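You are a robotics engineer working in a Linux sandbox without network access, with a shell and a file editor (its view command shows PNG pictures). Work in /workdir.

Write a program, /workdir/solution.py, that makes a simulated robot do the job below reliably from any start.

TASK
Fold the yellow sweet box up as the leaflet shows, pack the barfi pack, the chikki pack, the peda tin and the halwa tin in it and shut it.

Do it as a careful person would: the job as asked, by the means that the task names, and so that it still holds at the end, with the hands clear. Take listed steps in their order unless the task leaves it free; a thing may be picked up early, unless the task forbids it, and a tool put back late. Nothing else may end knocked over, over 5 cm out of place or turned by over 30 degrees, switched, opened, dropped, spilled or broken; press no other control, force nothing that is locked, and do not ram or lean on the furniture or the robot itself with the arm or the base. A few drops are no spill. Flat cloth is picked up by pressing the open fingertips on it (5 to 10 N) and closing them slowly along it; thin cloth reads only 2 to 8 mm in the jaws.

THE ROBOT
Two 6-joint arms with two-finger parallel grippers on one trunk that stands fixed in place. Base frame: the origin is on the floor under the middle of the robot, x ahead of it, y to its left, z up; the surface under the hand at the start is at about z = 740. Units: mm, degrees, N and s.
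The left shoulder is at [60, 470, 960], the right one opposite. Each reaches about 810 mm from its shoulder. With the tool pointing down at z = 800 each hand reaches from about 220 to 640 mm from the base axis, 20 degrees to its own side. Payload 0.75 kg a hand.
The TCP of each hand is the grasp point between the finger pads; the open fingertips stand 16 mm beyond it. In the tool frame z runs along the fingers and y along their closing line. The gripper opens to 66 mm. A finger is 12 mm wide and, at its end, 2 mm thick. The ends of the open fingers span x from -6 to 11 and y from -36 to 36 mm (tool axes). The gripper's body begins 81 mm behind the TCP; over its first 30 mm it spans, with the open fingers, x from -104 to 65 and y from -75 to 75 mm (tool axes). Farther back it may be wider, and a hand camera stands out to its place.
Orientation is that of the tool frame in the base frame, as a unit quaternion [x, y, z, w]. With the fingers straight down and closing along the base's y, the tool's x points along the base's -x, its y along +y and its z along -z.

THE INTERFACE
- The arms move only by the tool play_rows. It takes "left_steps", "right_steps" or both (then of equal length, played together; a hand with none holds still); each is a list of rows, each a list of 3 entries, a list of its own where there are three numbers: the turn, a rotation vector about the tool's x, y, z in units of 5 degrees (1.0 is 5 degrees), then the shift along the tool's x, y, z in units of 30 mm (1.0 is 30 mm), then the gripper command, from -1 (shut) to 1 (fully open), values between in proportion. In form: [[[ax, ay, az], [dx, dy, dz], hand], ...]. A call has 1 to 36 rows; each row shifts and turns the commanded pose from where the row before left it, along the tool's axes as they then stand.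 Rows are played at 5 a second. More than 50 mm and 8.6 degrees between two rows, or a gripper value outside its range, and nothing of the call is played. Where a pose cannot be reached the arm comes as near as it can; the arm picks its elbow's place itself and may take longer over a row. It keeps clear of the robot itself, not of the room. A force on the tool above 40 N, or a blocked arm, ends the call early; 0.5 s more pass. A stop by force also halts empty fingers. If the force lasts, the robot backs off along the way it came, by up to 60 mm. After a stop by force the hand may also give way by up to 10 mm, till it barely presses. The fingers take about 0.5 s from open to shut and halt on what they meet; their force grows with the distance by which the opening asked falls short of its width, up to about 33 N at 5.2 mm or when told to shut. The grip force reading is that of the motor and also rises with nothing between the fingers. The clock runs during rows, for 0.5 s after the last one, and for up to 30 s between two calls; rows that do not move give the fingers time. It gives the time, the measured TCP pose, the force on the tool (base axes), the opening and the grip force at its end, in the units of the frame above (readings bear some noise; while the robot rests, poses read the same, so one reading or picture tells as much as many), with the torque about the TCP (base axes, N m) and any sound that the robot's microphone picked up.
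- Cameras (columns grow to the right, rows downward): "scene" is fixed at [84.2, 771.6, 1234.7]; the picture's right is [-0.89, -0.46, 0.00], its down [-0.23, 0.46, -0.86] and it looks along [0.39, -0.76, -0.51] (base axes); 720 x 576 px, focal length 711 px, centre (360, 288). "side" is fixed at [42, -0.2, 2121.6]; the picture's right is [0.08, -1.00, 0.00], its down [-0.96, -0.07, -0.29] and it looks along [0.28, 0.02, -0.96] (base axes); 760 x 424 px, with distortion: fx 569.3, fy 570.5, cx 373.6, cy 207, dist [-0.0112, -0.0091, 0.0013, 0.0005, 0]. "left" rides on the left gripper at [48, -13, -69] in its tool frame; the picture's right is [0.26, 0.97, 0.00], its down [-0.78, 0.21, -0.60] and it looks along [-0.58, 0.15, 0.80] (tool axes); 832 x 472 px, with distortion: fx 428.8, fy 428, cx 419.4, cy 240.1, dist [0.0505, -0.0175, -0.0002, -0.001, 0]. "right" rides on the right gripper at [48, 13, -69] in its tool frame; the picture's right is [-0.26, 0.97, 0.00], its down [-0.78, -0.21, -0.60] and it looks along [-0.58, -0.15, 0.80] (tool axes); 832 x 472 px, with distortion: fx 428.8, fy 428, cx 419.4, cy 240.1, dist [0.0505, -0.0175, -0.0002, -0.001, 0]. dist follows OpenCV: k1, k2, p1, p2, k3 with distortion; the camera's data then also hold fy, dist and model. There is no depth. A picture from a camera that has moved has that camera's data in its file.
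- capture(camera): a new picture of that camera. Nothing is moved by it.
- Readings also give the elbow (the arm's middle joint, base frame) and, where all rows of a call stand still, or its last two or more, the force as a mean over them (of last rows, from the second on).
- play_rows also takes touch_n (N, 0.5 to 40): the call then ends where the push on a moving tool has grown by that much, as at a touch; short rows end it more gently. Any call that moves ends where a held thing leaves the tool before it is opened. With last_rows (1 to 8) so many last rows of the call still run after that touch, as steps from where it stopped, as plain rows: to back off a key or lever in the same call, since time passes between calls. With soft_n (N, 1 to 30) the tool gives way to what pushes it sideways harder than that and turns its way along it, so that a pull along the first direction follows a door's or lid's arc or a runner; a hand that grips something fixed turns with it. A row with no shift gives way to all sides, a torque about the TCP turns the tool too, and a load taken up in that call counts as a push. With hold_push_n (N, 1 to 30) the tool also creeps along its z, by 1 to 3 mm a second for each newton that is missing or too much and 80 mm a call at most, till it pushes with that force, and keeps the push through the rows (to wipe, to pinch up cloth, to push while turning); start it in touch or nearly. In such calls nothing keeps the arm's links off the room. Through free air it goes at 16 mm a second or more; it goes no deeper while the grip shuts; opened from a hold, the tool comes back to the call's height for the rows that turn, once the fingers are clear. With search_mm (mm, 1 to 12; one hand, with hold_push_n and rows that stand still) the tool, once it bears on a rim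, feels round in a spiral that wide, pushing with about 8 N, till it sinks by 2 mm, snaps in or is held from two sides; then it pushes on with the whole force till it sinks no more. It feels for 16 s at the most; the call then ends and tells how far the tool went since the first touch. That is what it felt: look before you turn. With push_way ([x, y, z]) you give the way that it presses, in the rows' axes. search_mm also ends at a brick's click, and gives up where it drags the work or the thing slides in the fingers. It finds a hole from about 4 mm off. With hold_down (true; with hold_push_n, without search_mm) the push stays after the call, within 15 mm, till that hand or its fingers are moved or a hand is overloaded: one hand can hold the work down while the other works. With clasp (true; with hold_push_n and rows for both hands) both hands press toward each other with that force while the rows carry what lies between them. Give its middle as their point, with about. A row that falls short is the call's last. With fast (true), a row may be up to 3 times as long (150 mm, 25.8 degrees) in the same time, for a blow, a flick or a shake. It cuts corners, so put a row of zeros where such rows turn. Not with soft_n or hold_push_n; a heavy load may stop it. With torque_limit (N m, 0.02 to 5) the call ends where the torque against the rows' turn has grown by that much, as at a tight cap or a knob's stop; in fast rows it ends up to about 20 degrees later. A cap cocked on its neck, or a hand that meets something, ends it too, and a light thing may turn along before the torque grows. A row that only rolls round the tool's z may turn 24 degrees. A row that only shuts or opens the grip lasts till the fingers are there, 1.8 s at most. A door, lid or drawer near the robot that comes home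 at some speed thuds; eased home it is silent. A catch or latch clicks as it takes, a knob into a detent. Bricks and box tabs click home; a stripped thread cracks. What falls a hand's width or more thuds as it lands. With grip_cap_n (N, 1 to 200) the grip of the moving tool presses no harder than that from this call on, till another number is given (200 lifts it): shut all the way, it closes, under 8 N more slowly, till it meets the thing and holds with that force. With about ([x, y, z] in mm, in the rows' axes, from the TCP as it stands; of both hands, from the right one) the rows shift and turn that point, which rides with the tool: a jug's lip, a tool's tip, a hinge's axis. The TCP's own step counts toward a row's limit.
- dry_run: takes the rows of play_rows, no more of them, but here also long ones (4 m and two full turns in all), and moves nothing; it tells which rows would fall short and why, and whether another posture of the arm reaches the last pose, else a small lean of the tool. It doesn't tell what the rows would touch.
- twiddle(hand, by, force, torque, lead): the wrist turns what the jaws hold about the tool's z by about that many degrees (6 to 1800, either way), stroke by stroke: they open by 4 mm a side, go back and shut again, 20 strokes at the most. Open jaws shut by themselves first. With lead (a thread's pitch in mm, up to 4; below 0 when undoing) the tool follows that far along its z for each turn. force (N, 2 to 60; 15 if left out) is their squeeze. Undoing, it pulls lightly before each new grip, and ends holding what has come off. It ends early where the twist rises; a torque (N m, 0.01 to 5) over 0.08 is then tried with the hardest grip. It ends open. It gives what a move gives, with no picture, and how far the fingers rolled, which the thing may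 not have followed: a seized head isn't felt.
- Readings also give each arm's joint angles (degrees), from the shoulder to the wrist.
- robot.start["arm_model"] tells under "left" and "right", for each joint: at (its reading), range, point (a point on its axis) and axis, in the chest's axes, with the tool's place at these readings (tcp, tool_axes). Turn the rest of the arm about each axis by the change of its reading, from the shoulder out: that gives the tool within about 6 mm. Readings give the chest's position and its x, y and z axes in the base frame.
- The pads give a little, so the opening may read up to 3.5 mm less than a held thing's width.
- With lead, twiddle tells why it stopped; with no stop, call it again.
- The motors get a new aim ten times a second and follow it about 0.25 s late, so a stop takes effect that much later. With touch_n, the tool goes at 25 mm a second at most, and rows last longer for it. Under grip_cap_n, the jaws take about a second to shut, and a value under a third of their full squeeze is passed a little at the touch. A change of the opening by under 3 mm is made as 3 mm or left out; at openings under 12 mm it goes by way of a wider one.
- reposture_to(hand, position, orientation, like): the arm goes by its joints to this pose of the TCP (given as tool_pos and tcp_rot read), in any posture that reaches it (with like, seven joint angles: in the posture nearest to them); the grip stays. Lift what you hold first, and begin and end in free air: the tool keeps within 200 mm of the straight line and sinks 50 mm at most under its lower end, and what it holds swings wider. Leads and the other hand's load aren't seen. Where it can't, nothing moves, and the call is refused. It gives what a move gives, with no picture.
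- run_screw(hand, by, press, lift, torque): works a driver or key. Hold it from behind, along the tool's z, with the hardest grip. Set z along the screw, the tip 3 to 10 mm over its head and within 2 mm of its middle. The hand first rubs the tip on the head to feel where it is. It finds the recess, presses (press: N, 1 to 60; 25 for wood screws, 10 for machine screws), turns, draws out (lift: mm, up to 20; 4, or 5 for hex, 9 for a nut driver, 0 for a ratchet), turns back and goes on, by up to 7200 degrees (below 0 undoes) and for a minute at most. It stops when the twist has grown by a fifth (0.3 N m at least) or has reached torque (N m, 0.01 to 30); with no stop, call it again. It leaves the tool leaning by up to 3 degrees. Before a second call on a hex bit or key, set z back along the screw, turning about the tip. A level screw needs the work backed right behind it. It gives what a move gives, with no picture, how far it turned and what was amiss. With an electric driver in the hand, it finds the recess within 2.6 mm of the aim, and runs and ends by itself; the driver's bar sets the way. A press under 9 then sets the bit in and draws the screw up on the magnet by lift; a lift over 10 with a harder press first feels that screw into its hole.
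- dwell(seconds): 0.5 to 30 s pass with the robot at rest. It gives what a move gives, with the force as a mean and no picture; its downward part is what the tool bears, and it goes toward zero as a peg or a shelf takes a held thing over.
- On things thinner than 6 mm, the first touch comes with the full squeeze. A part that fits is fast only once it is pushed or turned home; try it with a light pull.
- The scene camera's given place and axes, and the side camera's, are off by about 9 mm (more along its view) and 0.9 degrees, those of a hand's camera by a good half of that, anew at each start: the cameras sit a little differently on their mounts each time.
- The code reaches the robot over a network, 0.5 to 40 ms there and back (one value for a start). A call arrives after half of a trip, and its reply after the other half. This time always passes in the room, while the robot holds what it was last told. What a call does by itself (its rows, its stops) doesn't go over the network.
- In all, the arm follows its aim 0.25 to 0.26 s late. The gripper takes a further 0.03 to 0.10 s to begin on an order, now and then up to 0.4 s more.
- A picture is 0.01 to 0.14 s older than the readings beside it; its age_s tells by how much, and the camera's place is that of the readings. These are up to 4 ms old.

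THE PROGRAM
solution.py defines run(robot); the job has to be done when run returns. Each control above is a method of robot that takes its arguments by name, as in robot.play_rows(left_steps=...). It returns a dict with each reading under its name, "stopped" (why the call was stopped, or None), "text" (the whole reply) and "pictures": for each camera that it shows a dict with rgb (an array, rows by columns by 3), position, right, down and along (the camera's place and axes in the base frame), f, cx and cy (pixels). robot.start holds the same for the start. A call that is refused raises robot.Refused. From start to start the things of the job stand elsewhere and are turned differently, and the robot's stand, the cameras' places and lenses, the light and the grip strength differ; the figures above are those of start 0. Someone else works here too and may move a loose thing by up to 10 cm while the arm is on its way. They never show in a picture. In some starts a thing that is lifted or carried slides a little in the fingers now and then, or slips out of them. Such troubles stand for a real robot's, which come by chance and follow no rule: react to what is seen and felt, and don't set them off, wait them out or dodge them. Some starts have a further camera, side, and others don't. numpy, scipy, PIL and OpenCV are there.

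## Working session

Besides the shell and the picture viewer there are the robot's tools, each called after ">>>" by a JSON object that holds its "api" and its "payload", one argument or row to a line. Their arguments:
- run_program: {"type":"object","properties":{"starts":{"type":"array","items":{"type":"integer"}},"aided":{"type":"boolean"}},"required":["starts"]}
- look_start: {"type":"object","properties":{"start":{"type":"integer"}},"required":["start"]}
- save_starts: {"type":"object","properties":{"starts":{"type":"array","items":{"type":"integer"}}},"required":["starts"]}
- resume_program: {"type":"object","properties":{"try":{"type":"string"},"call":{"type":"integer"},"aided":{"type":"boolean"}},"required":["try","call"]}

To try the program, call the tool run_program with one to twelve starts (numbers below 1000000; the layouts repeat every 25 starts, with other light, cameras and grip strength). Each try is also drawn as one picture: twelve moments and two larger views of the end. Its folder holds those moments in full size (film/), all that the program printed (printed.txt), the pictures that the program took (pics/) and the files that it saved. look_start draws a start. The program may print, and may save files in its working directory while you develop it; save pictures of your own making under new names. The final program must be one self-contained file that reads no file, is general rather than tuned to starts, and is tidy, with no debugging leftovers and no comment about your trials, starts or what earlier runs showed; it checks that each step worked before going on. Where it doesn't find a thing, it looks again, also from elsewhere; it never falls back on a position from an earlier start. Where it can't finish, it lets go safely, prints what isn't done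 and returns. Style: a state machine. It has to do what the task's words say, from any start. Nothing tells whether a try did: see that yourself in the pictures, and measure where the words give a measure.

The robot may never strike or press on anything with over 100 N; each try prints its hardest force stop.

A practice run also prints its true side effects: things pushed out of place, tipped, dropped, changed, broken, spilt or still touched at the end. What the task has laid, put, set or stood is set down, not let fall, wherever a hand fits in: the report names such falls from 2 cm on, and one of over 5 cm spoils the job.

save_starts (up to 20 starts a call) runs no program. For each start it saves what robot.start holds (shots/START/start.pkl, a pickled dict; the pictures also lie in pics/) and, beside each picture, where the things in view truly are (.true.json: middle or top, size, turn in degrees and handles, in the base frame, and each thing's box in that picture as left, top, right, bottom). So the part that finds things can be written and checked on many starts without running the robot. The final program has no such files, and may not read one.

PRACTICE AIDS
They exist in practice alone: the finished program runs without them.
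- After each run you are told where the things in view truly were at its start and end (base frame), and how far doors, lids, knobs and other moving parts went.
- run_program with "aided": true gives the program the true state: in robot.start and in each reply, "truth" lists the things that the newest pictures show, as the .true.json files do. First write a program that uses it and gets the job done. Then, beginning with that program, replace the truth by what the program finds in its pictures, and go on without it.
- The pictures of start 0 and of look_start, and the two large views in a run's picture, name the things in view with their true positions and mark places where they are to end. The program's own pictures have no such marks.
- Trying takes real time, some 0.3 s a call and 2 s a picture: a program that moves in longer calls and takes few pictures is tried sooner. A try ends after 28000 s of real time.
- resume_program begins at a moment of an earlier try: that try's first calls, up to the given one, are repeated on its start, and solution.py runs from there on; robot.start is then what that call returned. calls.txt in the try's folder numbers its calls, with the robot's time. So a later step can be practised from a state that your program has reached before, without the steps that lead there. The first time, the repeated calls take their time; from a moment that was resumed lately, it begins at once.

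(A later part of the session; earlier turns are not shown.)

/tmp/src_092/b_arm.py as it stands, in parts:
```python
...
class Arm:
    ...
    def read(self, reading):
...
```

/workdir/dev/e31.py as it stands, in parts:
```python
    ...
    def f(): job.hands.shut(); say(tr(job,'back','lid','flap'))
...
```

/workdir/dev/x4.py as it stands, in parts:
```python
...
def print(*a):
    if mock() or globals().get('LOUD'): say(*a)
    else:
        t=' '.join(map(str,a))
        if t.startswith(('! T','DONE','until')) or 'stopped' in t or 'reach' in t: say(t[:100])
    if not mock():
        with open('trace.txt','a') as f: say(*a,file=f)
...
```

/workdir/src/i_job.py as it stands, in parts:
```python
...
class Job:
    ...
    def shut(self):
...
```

```bash
cd /workdir; cat > /tmp/t4.py <<'E'
import glob,re,sys
for r in sorted(sum((glob.glob('runs/'+a) for a in sys.argv[1:]),[])):
    L=open(r+'/log.txt').read().split('\n')
    k=[i for i,l in enumerate(L) if '<module>.shut.shut' in l or 'exp.f.shut' in l]
    if not k: continue
    i=k[0]; sh=lambda s:re.sub(r'\s+',' ',s)
    print(r[5:],'| 5',sh(L[i-3]),'| 6',sh(L[i-1]),'| 7',sh(L[i].split('shut ')[-1]),sh(L[i+1]))
E
python3 /tmp/t4.py '118_*' '092_*' '084_*'
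```

```text
084_start13 | 5  r e[ 1.6 -3. 2.7] | 6  l e[ 0.2 -1.3 0.5] | 7 l F[2 2 1] w0 g26 r F[-6 -7 6] w54 g0  r e[ 0.7 -1.4 0.2] l e[ 0.5 -2.7 0.2]
084_start3 | 5  l e[ 0.8 -2.5 0.4] | 6  r e[0.6 0.8 1.5] | 7 l F[-6 6 6] w54 g1 r F[ 1 -1 1] w0 g23  l e[ 1.5 -2.3 1.2] r e[2.5 1.6 1.9]
084_start5 | 5  l e[ 0.2 1.1 -0.7] | 6  r e[1.4 1.4 1.2] | 7 l F[-5 7 8] w54 g0 r F[ 0 -2 3] w0 g25  l e[0.6 0.9 0.2] r e[2.7 1.5 1. ]
084_start6 | 5  l e[-2. 0.1 -2. ] | 6  r e[2.4 1.2 1.9] | 7 l F[-7 8 8] w53 g1 r F[ 2 -1 1] w0 g26  l e[-1.1 -0.3 -0.6] r e[-0. 1.1 0. ]
084_start8 | 5  l e[-2. 2.3 -2.7] | 6  r e[ 1. -1.1 0.4] | 7 l F[-5 6 9] w53 g1 r F[ 1 -2 2] w0 g25  l e[ 0. 0.4 -0.2] r e[ 0. 0. -0.1]
092_start11 | 5  l e[-2.1 -1. -0.7] | 6  r e[ 2.5 -1.6 -1. ] | 7 l F[-4 6 7] w52 g1 r F[ 7 4 -7] w0 g20  l e[-1.2 -0.2 -0.9] r e[ 2.2 -3.8 -5.1]
092_start12 | 5  l e[-0.4 0.7 -3.3] | 6  r e[ 1.8 -1.9 -0.5] | 7 l F[-6 8 9] w54 g0 r F[ 7 4 -6] w0 g17  l e[ 1. 2.3 -2.5] r e[ 4.3 -6.5 -5.6]
092_start17 | 5  r e[ 0. -0.2 -1.1] | 6  l e[ 0.7 -2. -0.6] | 7 l F[ 6 -4 -7] w0 g16 r F[-4 -5 10] w54 g1  r e[2.4 0.8 0.8] l e[ 0.6 -4. -5.2]
118_start10 | 5  l e[ 0.8 -1.8 4.2] | 6  r e[ 1.1 -5.7 -2.8] | 7 l F[-6 8 14] w53 g1 r F[ 7 5 -9] w0 g24  l e[ 3.8 -3.3 8.3] r e[ 2.4 -7.4 -7.3]
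118_start14 | 5  l e[ 0.4 1.8 -2.1] | 6  r e[ 1.7 -2.6 -0.4] | 7 l F[-4 6 8] w51 g1 r F[ 7 3 -6] w0 g26  l e[ 1. 3.2 -2.5] r e[ 1.5 -5.7 -5. ]
118_start15 | 5  l e[-1.6 0.1 -2.1] | 6  r e[2.5 0.5 0.9] | 7 l F[-5 6 9] w54 g1 r F[ 7 5 -2] w0 g26  l e[-1. 1.8 -2.3] r e[ 2.1 -4.6 -6.7]
118_start16 | 5  l e[-0. 0.3 -1.3] | 6  r e[ 1.4 -1.6 -0.1] | 7 l F[-5 7 11] w54 g2 r F[ 8 4 -8] w0 g26  l e[0.6 0.4 0. ] r e[ 1.1 -4.3 -6.9]
118_start18 | 5  l e[-0.9 -1.1 -0.1] | 6  r e[ 1.3 -2. 1.2] | 7 l F[-5 7 8] w52 g1 r F[ 8 5 -6] w0 g26  l e[-0.3 -1. -0.6] r e[ 1.3 -4.9 -3.4]
118_start9 | 5  l e[-0.7 -0.5 0. ] | 6  r e[ 2.5 -1.8 -1.9] | 7 l F[-5 5 8] w52 g1 r F[ 8 6 -1] w0 g26  l e[-0. 1.2 -1.2] r e[ 3.9 -4.6 -5.7]
```

```bash
cd /workdir; wc -l src/*.py; cat src/g_hands.py
```

```text
   72 src/a_geom.py
  174 src/b_arm.py
  192 src/c_rig.py
   74 src/d_box.py
  265 src/e_vision.py
  101 src/f_eyes.py
  371 src/g_hands.py
  119 src/h_porter.py
  409 src/i_job.py
 1777 total


# ---------------------------------------------------------------- handwork

SIDE_ANGLE = 87.0       # the sides are left leaning out a little: the front wall's top cannot pass sides that lean in


class Crease:
    """A crease that lies on the table, and the hand's spots for turning the flap beyond it."""

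    def __init__(self, frame, point, out, length):
        self.frame, self.length = frame, length
        self.point, self.out = np.array([*point, 0.0]), np.array([*out, 0.0])
        self.slant, self.facing = 0, 0

    def poses(self, slants):
        """Slants along the crease, with either facing that closes the fingers across it."""
        return [(slant, facing) for slant in slants for facing in ((270, 90) if self.out[0] else (180, 0))]

    def posed(self, pose):
        self.slant, self.facing = pose
        return self

    def tool(self, lean):
        frame = self.frame
        slant = (0, self.slant) if self.out[0] else (self.slant, 0)
        return rot(frame.axes @ np.cross(UP, self.out) * frame.lid_side * lean) @ frame.tool(*slant, self.facing)

    def along(self, angle):
        return cos(angle) * self.out + sin(angle) * UP

    def pinch(self, turn, span, opening, height, force=0.0, inwards=0.0):
        """The inner fingertip on the card short of the crease, the outer one 'span' from it, turned up about it."""
        inner = self.point - (62 - self.length) * self.out + height * UP
        return Spot(self.frame.place(inner + span / 2 * self.along(turn)), self.tool(-turn), opening,
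                    self.frame.axes @ (-force * UP - inwards * self.out))

    def behind(self, angle, radius, lean, opening=66.0, press=0.0, drive=0.0, deeper=0.0):
        """The outer fingertip behind the flap at that angle, pressing towards the crease and driving it on."""
        frame, tool = self.frame, self.tool(lean)
        radial, normal = self.along(angle), self.along(angle + 90)
        finger = frame.place(self.point + 1.5 * UP + radius * radial - 1.5 * normal) + deeper * tool[:, 2]
        across = tool[:, 1] * np.sign(tool[:, 1] @ frame.axes @ self.out)
        return Spot(finger - opening / 2 * across, tool, opening, frame.axes @ (drive * normal - press * radial))

    def before(self, angle, gap, height):
        """The inner fingertip at that height, and that far short of the edge of the flap standing at that angle."""
        return Spot(self.frame.place(self.point + (self.length * cos(angle) - gap + 25) * self.out + height * UP), self.tool(0), 50)


class Hands:
    """What the two hands do to the box. 'front' is the hand on the front wall's side, 'back' the other."""

    def __init__(self, rig, frame):
        self.rig, self.frame, self.angles = rig, frame, dict.fromkeys(CREASES, 0.0)
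        self.front, self.back = ("right", "left") if frame.lid_side > 0 else ("left", "right")

    def end(self, hand):
        return 1 if hand == self.back else -1

    def surface(self):
        return surface(self.frame, self.angles)

    def headroom(self):
        """The height at which the fingertips pass over the box."""
        return max(85.0, self.surface()[:, 2].max() - TABLE + 30)

    def approach(self, hand, spot):
        """Over the box to above the spot, and down to it."""
        rig, height = self.rig, self.headroom()
        rig.rise([hand], height)
        rig.travel({hand: spot.but(UP * max(0.0, TABLE + height - spot.tip[2]), push=(0, 0, 0))})
        if spot.tip[2] < TABLE + height:
            rig.go(hand, spot, free=True)

    def let_go(self, hands):
        """From wherever the hands have stopped: stop pushing, open the fingers and draw back along them."""
        spots = {hand: self.rig.actual(hand) for hand in hands}
        paths = {}
        for hand, spot in spots.items():
            wide = min(66.0, spot.opening + (45 if spot.opening > 2 else 0))
            if spot.tip[2] < TABLE + self.headroom():
                paths[hand] = [spot, spot.but(4 * UP, wide), spot.but(8 * UP, wide), spot.but(45 * UP - 25 * spot.tool[:, 2], wide)]
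        if paths:
            self.rig.move(paths, 12, grip_cap_n=200)

    def part(self):
        """Take the hands up over the box, and apart if they are close."""
        rig = self.rig
        rig.rise(HANDS, self.headroom() + 15)
        if rig.aimed("left").distance(rig.aimed("right").points()) < 40:
            rig.move({hand: [rig.aimed(hand).but((0, -70 * SIGN[hand], 0))] for hand in HANDS})

    def hold(self, hand, x, y, leans=(28, 34, 22, 40)):
        """Press the card down on the table with the shut fingers, leaning out of the other hand's way."""
        rig, end = self.rig, self.end(hand)
        poses = [(0, end * lean, facing) for lean in leans for facing in (180 + 90 * end, 180 - 90 * end)]
        pose = rig.choose(hand, lambda pose: [self.frame.spot((x, y, z), pose) for z in (3, 85)], poses, [])
        self.approach(hand, self.frame.spot((x, y, 13), pose))
        rig.go(hand, self.frame.spot((x, y, 3), pose), self.frame.spot((x, y, 3), pose, push=(0, 0, -17)), step=5)

    def drag(self, goal):
        """Slide the blank to the goal with the fingertips of both hands."""
        rig, start = self.rig, self.frame
        holds = {self.back: ((0, 190), (0, 12, 90)), self.front: ((0, -20), (0, -15, 270))}

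        def spot(frame, hand, height, push=(0, 0, 0)):
            return frame.spot((*holds[hand][0], height), holds[hand][1]).but(push=push)

        rig.rise(HANDS, self.headroom())
        rig.travel({hand: spot(start, hand, self.headroom()) for hand in HANDS})
        rig.move({hand: [spot(start, hand, 13)] for hand in HANDS}, free=True)
        rig.move({hand: [spot(start, hand, 3), spot(start, hand, 3, -10 * UP)] for hand in HANDS}, 5)
        paths = {}
        for hand in HANDS:
            height = rig.actual(hand).tip[2] - TABLE
            way = spot(goal, hand, 0).tip - spot(start, hand, 0).tip
            push = 8 * way / max(np.linalg.norm(way), 3.0) - 10 * UP
            paths[hand] = [spot(start.towards(goal, part), hand, height, push) for part in (0, 0.25, 0.5, 0.75, 1)]
        rig.move(paths, 8)
        rig.move({hand: [rig.actual(hand).but(UP * z, opening=0) for z in (0, 15, 85)] for hand in HANDS}, 15)

    def slide(self, goal):
        """Take the box by its finished front wall and slide it to the goal."""
        rig, hand, start = self.rig, self.front, self.frame

        def spot(frame, pose, z, opening):
            return frame.spot((0, -68.2, z), pose, opening)

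        pose = rig.choose(hand, lambda pose: [spot(frame, pose, z, 40) for frame in (start, goal) for z in (32, 85)],
                          [(lean, 0, facing) for lean in (0, -10, -20) for facing in (180, 0)])
        self.approach(hand, spot(start, pose, 32, 40))
        rig.go(hand, spot(start, pose, 32, 0), spot(start, pose, 32, 0), grip_cap_n=12)
        rig.go(hand, spot(goal, pose, 32, 0), step=10)
        rig.go(hand, spot(goal, pose, 32, 40), spot(goal, pose, 32, 40), spot(goal, pose, 85, 40), grip_cap_n=200)

    def prise(self, hand, crease, tilt):
        """Raise a flat flap: with one fingertip on the card, catch the flap's edge with the other and turn the hand."""
        rig, arm, length = self.rig, self.rig.arms[hand], crease.length
        inside, top, force = 62 - length, 45.0, 17.0
        crease.posed(rig.choose(hand, lambda pose: [crease.posed(pose).pinch(turn, 66, 66, 3) for turn in (-6, 8, 20, 32, top)],
                                crease.poses((0, -5, 5, -10, 10, -15, 15, -20, 20))))
        self.approach(hand, crease.pinch(-tilt, 66, 66, 14))
        rig.go(hand, crease.pinch(-tilt, 66, 66, 3), crease.pinch(-tilt, 66, 66, 3, force), step=5)
        height = rig.actual(hand).tip[2] - TABLE + 1.5
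        rig.go(hand, crease.pinch(-tilt, 66, length + 4, height, force, 4), grip_cap_n=10)
        inside = np.clip(arm.width + 2 - length, 5, inside)
        steps, q = [], arm.aim
        for turn in (-1, 2, 6, 10, 16, 22, 29, 36, 43):
            span = inside * cos(turn) + np.sqrt(length ** 2 - (inside * sin(turn)) ** 2)
            spot = crease.pinch(turn, span, length + (4 if turn < 0 else -4), height, force, np.interp(turn, (10, 36), (4, 0)))
            q = arm.joints_for(spot.tip, spot.tool, q)
            steps.append((q, spot.opening, spot.push))
        rig.play({hand: steps})
        rig.go(hand, crease.pinch(turn, 66, 66, height, 6), crease.pinch(turn, 66, 66, height + 2),
               crease.pinch(turn, 66, 66, height + 12), crease.pinch(turn / 2, 66, 66, height + 35),
               crease.pinch(0, 66, 66, height + 70), grip_cap_n=200)

    def push_up(self, hand, crease, angle, slants, radius):
        """Get a finger behind a flap that stands at that angle, and push it upright."""
        rig, length = self.rig, crease.length
        depth = min(length * sin(angle) - 1, 22)
        crease.posed(rig.choose(hand, lambda pose: [crease.posed(pose).behind(min(angle, 45), length + 8, 8, deeper=depth),
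                                                    crease.behind(90, radius, 5, 40), crease.behind(135, radius, 15, 40)],
                                crease.poses(slants)))
        if angle > 45:
            self.approach(hand, crease.behind(angle - 14, length, 8, deeper=14))
            rig.go(hand, crease.behind(max(70, angle), radius, 5, 50, drive=2), step=8)
            return
        self.approach(hand, crease.behind(angle, length + 9, 8, deeper=depth - 7))
        rig.go(hand, crease.behind(angle, length + 8, 8, deeper=depth).but(push=-2 * UP), step=8)
        rig.go(hand, crease.behind(angle, length, 8, press=6, deeper=depth),
               crease.behind(angle + 10, length, 8, press=6, drive=2, deeper=depth),
               crease.behind(max(40, angle + 12), length, 8, press=6, drive=4, deeper=depth + 2),
               crease.behind(max(55, angle + 14), length, 8, press=3, drive=4, deeper=depth + 4),
               crease.behind(max(70, angle + 16), radius, 5, 50, drive=4), step=8)

    def fold(self, hand, crease, angle, to, slants, seconds, drive):
        """Push a flap over to the angle 'to' and keep it there, so that the crease sets."""
        rig, radius = self.rig, crease.length - 14
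        self.push_up(hand, crease, angle, slants, radius)
        rig.go(hand, *[crease.behind(a, radius, 5 if a < 130 else 15, 40 if a < 140 else 20, drive=4 if a < 130 else drive)
                       for a in (*np.arange(95, to, 20), to)], step=8)
        rig.wait(seconds)
        away = crease.behind(0.45 * to, radius + 8, 8, 48)
        rig.go(hand, *[crease.behind(a, radius + 2, 12, 30) for a in np.arange(to - 25, 100, -25)],
               crease.behind(0.5 * to + 10, radius + 4, 8, 48), away, away.but(45 * UP), step=12)

    def ease(self, hand, crease, angle):
        """With the inner finger, push an upright flap back out to that angle if it leans in further."""
        poses = [(crease.slant, crease.facing)] * bool(crease.slant) + crease.poses((10, 15, 20, 25))
        crease.posed(self.rig.choose(hand, lambda pose: [crease.posed(pose).before(angle, 22, 85), crease.before(angle, 0, 26)], poses))
        self.approach(hand, crease.before(angle, 22, 26))
        self.rig.go(hand, *[crease.before(angle, 0, 26)] * 3, crease.before(angle, 18, 26), crease.before(angle, 18, 60), step=6)

    def brace(self, hand, side, then):
        """Take a side by its faces and keep the box down, the side leaning out; returns the spot that sets it to the angle 'then'."""
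        rig, end = self.rig, self.end(hand)

        def spot(pose, x, z, opening, force=0):
            return self.frame.spot((side * x, end * (12 + 0.5 * z), z), pose, opening, (0, 0, -force))

        poses = [(side * 9, end * lean, facing) for lean in (28, 34, 40, 46, 22) for facing in (180 + 90 * end, 180 - 90 * end)]
        pose = rig.choose(hand, lambda pose: [spot(pose, 93, 85, 56), spot(pose, 88, 26, 56)], poses, [])
        self.approach(hand, spot(pose, 93, 70, 56))
        rig.go(hand, spot(pose, 86, 26, 56), spot(pose, 83, 26, 0), spot(pose, 83, 26, 0), spot(pose, 86, 26, 0, 12), step=12)
        return spot((side * (90 - then), *pose[1:]), 81.6 + 26 * cos(then), 26, 0, 4)

    def unbrace(self, hand, spot):
        self.rig.go(hand, spot)
        self.rig.wait(3)
        spot = spot.but(push=(0, 0, 0))
        self.rig.go(hand, spot, spot.but(opening=50), spot.but(-70 * spot.tool[:, 2], 50))

    def fold_ear(self, side, end):
        """Brace the side, sweep its ear round and pinch it flat against the side."""
        rig = self.rig
        hand = self.back if end > 0 else self.front

        def spot(pose, x, y, opening, z=26):
            return self.frame.spot((side * (x + opening / 2), end * y, z), pose, opening)

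        upright = self.brace(other(hand), side, SIDE_ANGLE)
        poses = [(lean_x, end * lean_y, facing) for lean_y in (10, 16, 22, 28, 34) for lean_x in (0, -side * 8) for facing in (270, 90)]
        pose = rig.choose(hand, lambda pose: [spot(pose, 132, 74, 0), spot(pose, 108, 108, 0), spot(pose, 42, 60, 64),
                                              spot(pose, 77, 36, 12)], poses)
        self.approach(hand, spot(pose, 132, 74, 0))
        rig.go(hand, spot(pose, 122, 91, 0), spot(pose, 105, 102, 0), spot(pose, 80, 107, 24), spot(pose, 58, 100, 48), spot(pose, 44, 82, 62),
               spot(pose, 42, 60, 64), spot(pose, 46, 38, 58), spot(pose, 66, 36, 32), spot(pose, 77, 36, 12), step=8)
        rig.go(hand, spot(pose, 52, 42, 56), spot(pose, 44, 50, 64), spot(pose, 44, 50, 64, 80), spot(pose, 10, 100, 64, 95), step=12)
        self.unbrace(other(hand), upright)

    def roll(self):
        """With one finger, push the front wall up and the inner wall over the ears, while the other finger keeps the front
        wall upright; then pinch both walls together. Pushed near its crease, the inner wall would fold the wall's top instead."""
        rig, hand = self.rig, self.front
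        # The inner fingertip's y and z, the lean, the opening, and the push along y and z.
        rolling = [(-190, 4, 36, 0, 0, -2), (-176, 3, 36, 0, 4, -1), (-163, 26, 36, 0, 3.5, 1), (-140, 55, 40, 20, 4, 0),
                   (-118, 64, 44, 46, 4, -2), (-97, 72, 47, 58, 3.5, -2), (-77, 76, 48, 60, 3, -2), (-60, 76, 49, 48, 3, -2),
                   (-39, 79, 46, 50, 3, -2), (-35, 66, 33, 45, 2, -4), (-38, 52, 20, 37, 2, -5), (-44, 42, 8, 29, 2, -6),
                   (-49, 35, 0, 25, 2, -6), (-50, 28, 0, 34, 0, -5), (-50, 22, 0, 34, 0, -3)]
        pinching = [(-56, 19, 0, 22, 0, -1), (-62, 18, 0, 12, 0, 0), (-68, 18, 0, 0, 0, 0)]
        rocking = [(-68, 19, lean, 0, 0, 0) for lean in (0, 6, 12, 12, 6, 0, 0)]       # lifts tabs that drag on the base

        def path(slant, way):
            return [self.frame.spot((28, y - opening / 2 * cos(lean), z - opening / 2 * sin(lean)), (slant, -lean, 180), opening, (0, *push))
                    for y, z, lean, opening, *push in way]

        self.hold(self.back, 0, 50, (34, 28))
        slant = rig.choose(hand, lambda slant: path(slant, rolling + rocking), (6, 0, 12))
        self.approach(hand, path(slant, rolling)[0].but(8 * UP, push=(0, 0, 0)))
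        rig.go(hand, *path(slant, rolling), step=6)
        rig.go(hand, *path(slant, pinching), step=7, grip_cap_n=9)
        if not 5 < rig.arms[hand].width < 30:
            raise Stopped("the fingers do not hold the two walls")
        rig.go(hand, *path(slant, rocking), grip_cap_n=200)

    def seat(self):
        """Press on the wall's top with the back hand till the tabs click, while the front hand keeps them over their slots."""
        rig, frame, hand, grip = self.rig, self.frame, self.back, self.rig.actual(self.front)
        y = frame.local(grip.tip)[1] + 3

        def spot(pose, z, force=0, aside=0):
            return frame.spot((-58, y + aside, z), pose, 0, (0, 0, -force))

        poses = [(-lean_x, lean_y, facing) for lean_x in (15, 22, 28) for lean_y in (15, 25, 32) for facing in (270, 90, 225, 45)]
        pose = rig.choose(hand, lambda pose: [spot(pose, 55), spot(pose, 85)], poses)
        rig.rise([hand], 75)
        rig.travel({hand: spot(pose, 78, aside=50)})
        for gap in (9.6, 9.0, 10.2):
            rig.go(self.front, *[grip.but(opening=gap)] * 7, grip_cap_n=200)
            rig.go(hand, spot(pose, 72), free=True)
            rig.go(hand, spot(pose, 58), spot(pose, 57, 3), step=5)
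            for force, pinch in ((12, False), (20, False), (26, False), (26, True)):
                if pinch:
                    rig.go(self.front, *[grip.but(opening=0)] * 3, grip_cap_n=5)
                rig.go(hand, spot(pose, 56, force), step=6)
                rig.wait(1)
                _, slid, height = frame.local(rig.actual(hand).tip)
                if rig.clicks or height < 47:
                    break
            if rig.clicks:
                rig.go(self.front, *[grip.but(opening=20)] * 2)
                rig.wait(2)
            rig.go(hand, spot(pose, 58, aside=slid - y), spot(pose, 76, aside=slid - y))
            if rig.clicks:
                break
            if height < 47:         # the finger has slipped off the wall
                y -= 5 * np.sign(slid - y)
            rig.go(self.front, *[grip.but(opening=0)] * 3, grip_cap_n=200)
        rig.go(hand, spot(pose, 90, aside=80))
        rig.go(self.front, grip.but(opening=60), grip.but(70 * UP, 60), grip_cap_n=200)

    def raise_lid(self):
        """Hold the base down, take the lid by its near wing and stand it upright with the back wall."""
        rig, frame, hand, wing = self.rig, self.frame, self.back, self.angles["near wing"]
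        crease, start = Crease(frame, (-77.1, 185), (-1, 0), 42.5), self.angles["back"]

        def spot(pose, back, opening):
            turn, shift = folded({"back": back})["lid"]
            return Spot(frame.place(turn @ (crease.point + 1.5 * UP + 17 * crease.along(wing)) + shift),
                        frame.axes @ turn @ frame.axes.T @ crease.posed(pose).tool(90 - wing), opening)

        self.hold(self.front, 25, -15, (28, 22))
        pose = rig.choose(hand, lambda pose: [spot(pose, back, 0) for back in (0, 20, 40, 60, 85)], [(48, 90), (48, 270)])
        first, last = spot(pose, start, 36), spot(pose, 85, 40)
        self.approach(hand, first.but(-55 * first.tool[:, 2]))
        rig.go(hand, first, first.but(opening=0), first.but(opening=0), step=10, grip_cap_n=12)
        rig.go(hand, *[spot(pose, back, 0) for back in np.linspace(start, 85, 7)[1:]], step=10)
        rig.wait(6)
        away = Spot(last.tip + 50 * UP, spot(pose, 55, 40).tool, 40)
        rig.go(hand, last, last, away, Spot(away.tip + frame.axes @ (0, 130, 0), spot(pose, 20, 40).tool, 40), grip_cap_n=200)

    def shut(self):
        """The back hand brings the lid over; the front hand steadies the box, tucks the flap in and presses the lid flush."""
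        rig, frame, front, back = self.rig, self.frame, self.front, self.back
        wall, lid, flap = (self.angles[name] for name in ("back", "lid", "flap"))

        def on_lid(wall, lid, radius):
            turn, shift = folded({"back": wall, "lid": lid})["lid"]
            return turn @ (0, 122.6 + radius, 0) + shift, turn[:, 1], turn[:, 2]

        def behind(pose, wall, lid, radius, press, drive, lean=35, opening=66):
            """The foremost finger behind the lid; with a radius beyond its end, hooked that far over it."""
            point, along, inwards = on_lid(wall, lid, min(radius, 134.5))
            over = max(radius - 134.5, 0)
            tip = point - over * np.array([0, sin(lean), cos(lean)]) + (opening / 2 + 2 + 0.45 * over) * np.array([0, cos(lean), -sin(lean)])
            return frame.spot(tip, (pose[0], lean, pose[1]), opening, press * along + drive * inwards)

        def astride(pose, lid, down=3, forward=2, radius=45):
            """One finger on the lid, the other behind the back wall."""
            top, rear = on_lid(90, lid, radius)[0], np.array([0, 73.1, 36])
            lean = np.degrees(np.arctan2(top[2] - rear[2], rear[1] - top[1]))
            return frame.spot((top + rear) / 2, (pose[0], lean, pose[1]), np.linalg.norm(top - rear), (0, -forward, -down))

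        def past_edge(flap, drive=0, off=0):
            """The finger's side against the flap's edge, so that it doesn't push the lid down."""
            turn, shift = folded({"back": 90, "lid": 63, "flap": flap})["flap"]
            return frame.spot(turn @ (0, 297.8, 0) + shift - (0, 1 + off, 10), (0, -28, 180), 0, (0, drive, 0))

        def on_wall(y, z, force=0, lean=48, opening=0):
            return frame.spot((0, y, z), (0, -lean, 180), opening, (0, 0, -force))

        def path(pose):
            """A lid that is creased already would fold further instead of raising the wall, unless pushed near its crease."""
            if lid < 20:
                way = [(wall + 10, lid + 3, 159.5, -1.5, 1), (max(62, wall + 12), max(6, lid + 4), 149.5, -1, 1.5),
                       (86, max(10, lid + 5), 110, 0, 1.5), (90, 25, 85, 0, 2), (90, 40, 56, 0, 2.5, 42), (90, 48, 48, 0, 3, 46)]
                return [behind(pose, *stage) for stage in [(wall, lid, 159.5, -1, 0)] + way]
            upright = max(wall, 92 - lid)
            way = [(wall, lid, 150, 0, 0), (upright, lid, 134, 0, 0), (upright, lid, 14, 0, 0, 35, 40),
                   ((upright + 90) / 2, lid, 12, 1, 3, 40, 34), (90, max(lid, 45), 12, 0, 4, 50, 30)]
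            return [behind(pose, *stage) for stage in way] + [astride(pose, 55, 1, 3, 18)]

        self.approach(front, on_wall(-125, 66))
        rig.go(front, on_wall(-66, 62), free=True)
        rig.go(front, on_wall(-61, 55), on_wall(-61, 54.5, 10), step=5)
        pose = rig.choose(back, lambda pose: path(pose) + [astride(pose, 63), astride(pose, 90)],
                          [(lean, facing) for lean in (0, 10, 20, -10) for facing in (180, 0)])
        self.approach(back, path(pose)[0].but(frame.axes @ (0, 14, 0), push=(0, 0, 0)))
        rig.go(back, *path(pose), step=7)
        rig.go(front, on_wall(-66, 60), on_wall(-115, 66), past_edge(flap, 0, 30))
        rig.go(back, astride(pose, 63), step=6)
        rig.go(front, past_edge(flap), *[past_edge(angle, 2) for angle in np.linspace(flap, 105, 5)[1:]], step=5)
        rig.move({back: [astride(pose, 71, 6), astride(pose, 80, 7)], front: [on_wall(-51, 59, 0, 30), on_wall(-56, 59, 0, 34)]}, 3)
        rig.go(front, on_wall(-80, 63, 0, 34), on_wall(-100, 105, 0, 30), on_wall(-62, 100, 0, 3, 18))
        rig.move({back: [astride(pose, 84, 6)], front: [on_wall(-61, 68, 0, 3, 18)]}, 4)
        rig.move({back: [astride(pose, 88, 4)], front: [on_wall(-60, 54, 14, 3, 18)]}, 3)
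        rig.wait(8)
        rig.go(back, astride(pose, 88, 0, 0), astride(pose, 88, 0, 0).but(frame.axes @ (0, 8, 25), 66), step=4)
        rig.go(front, on_wall(-60, 56, 0, 3, 18), on_wall(-75, 90, 0, 3, 18), step=6)
```

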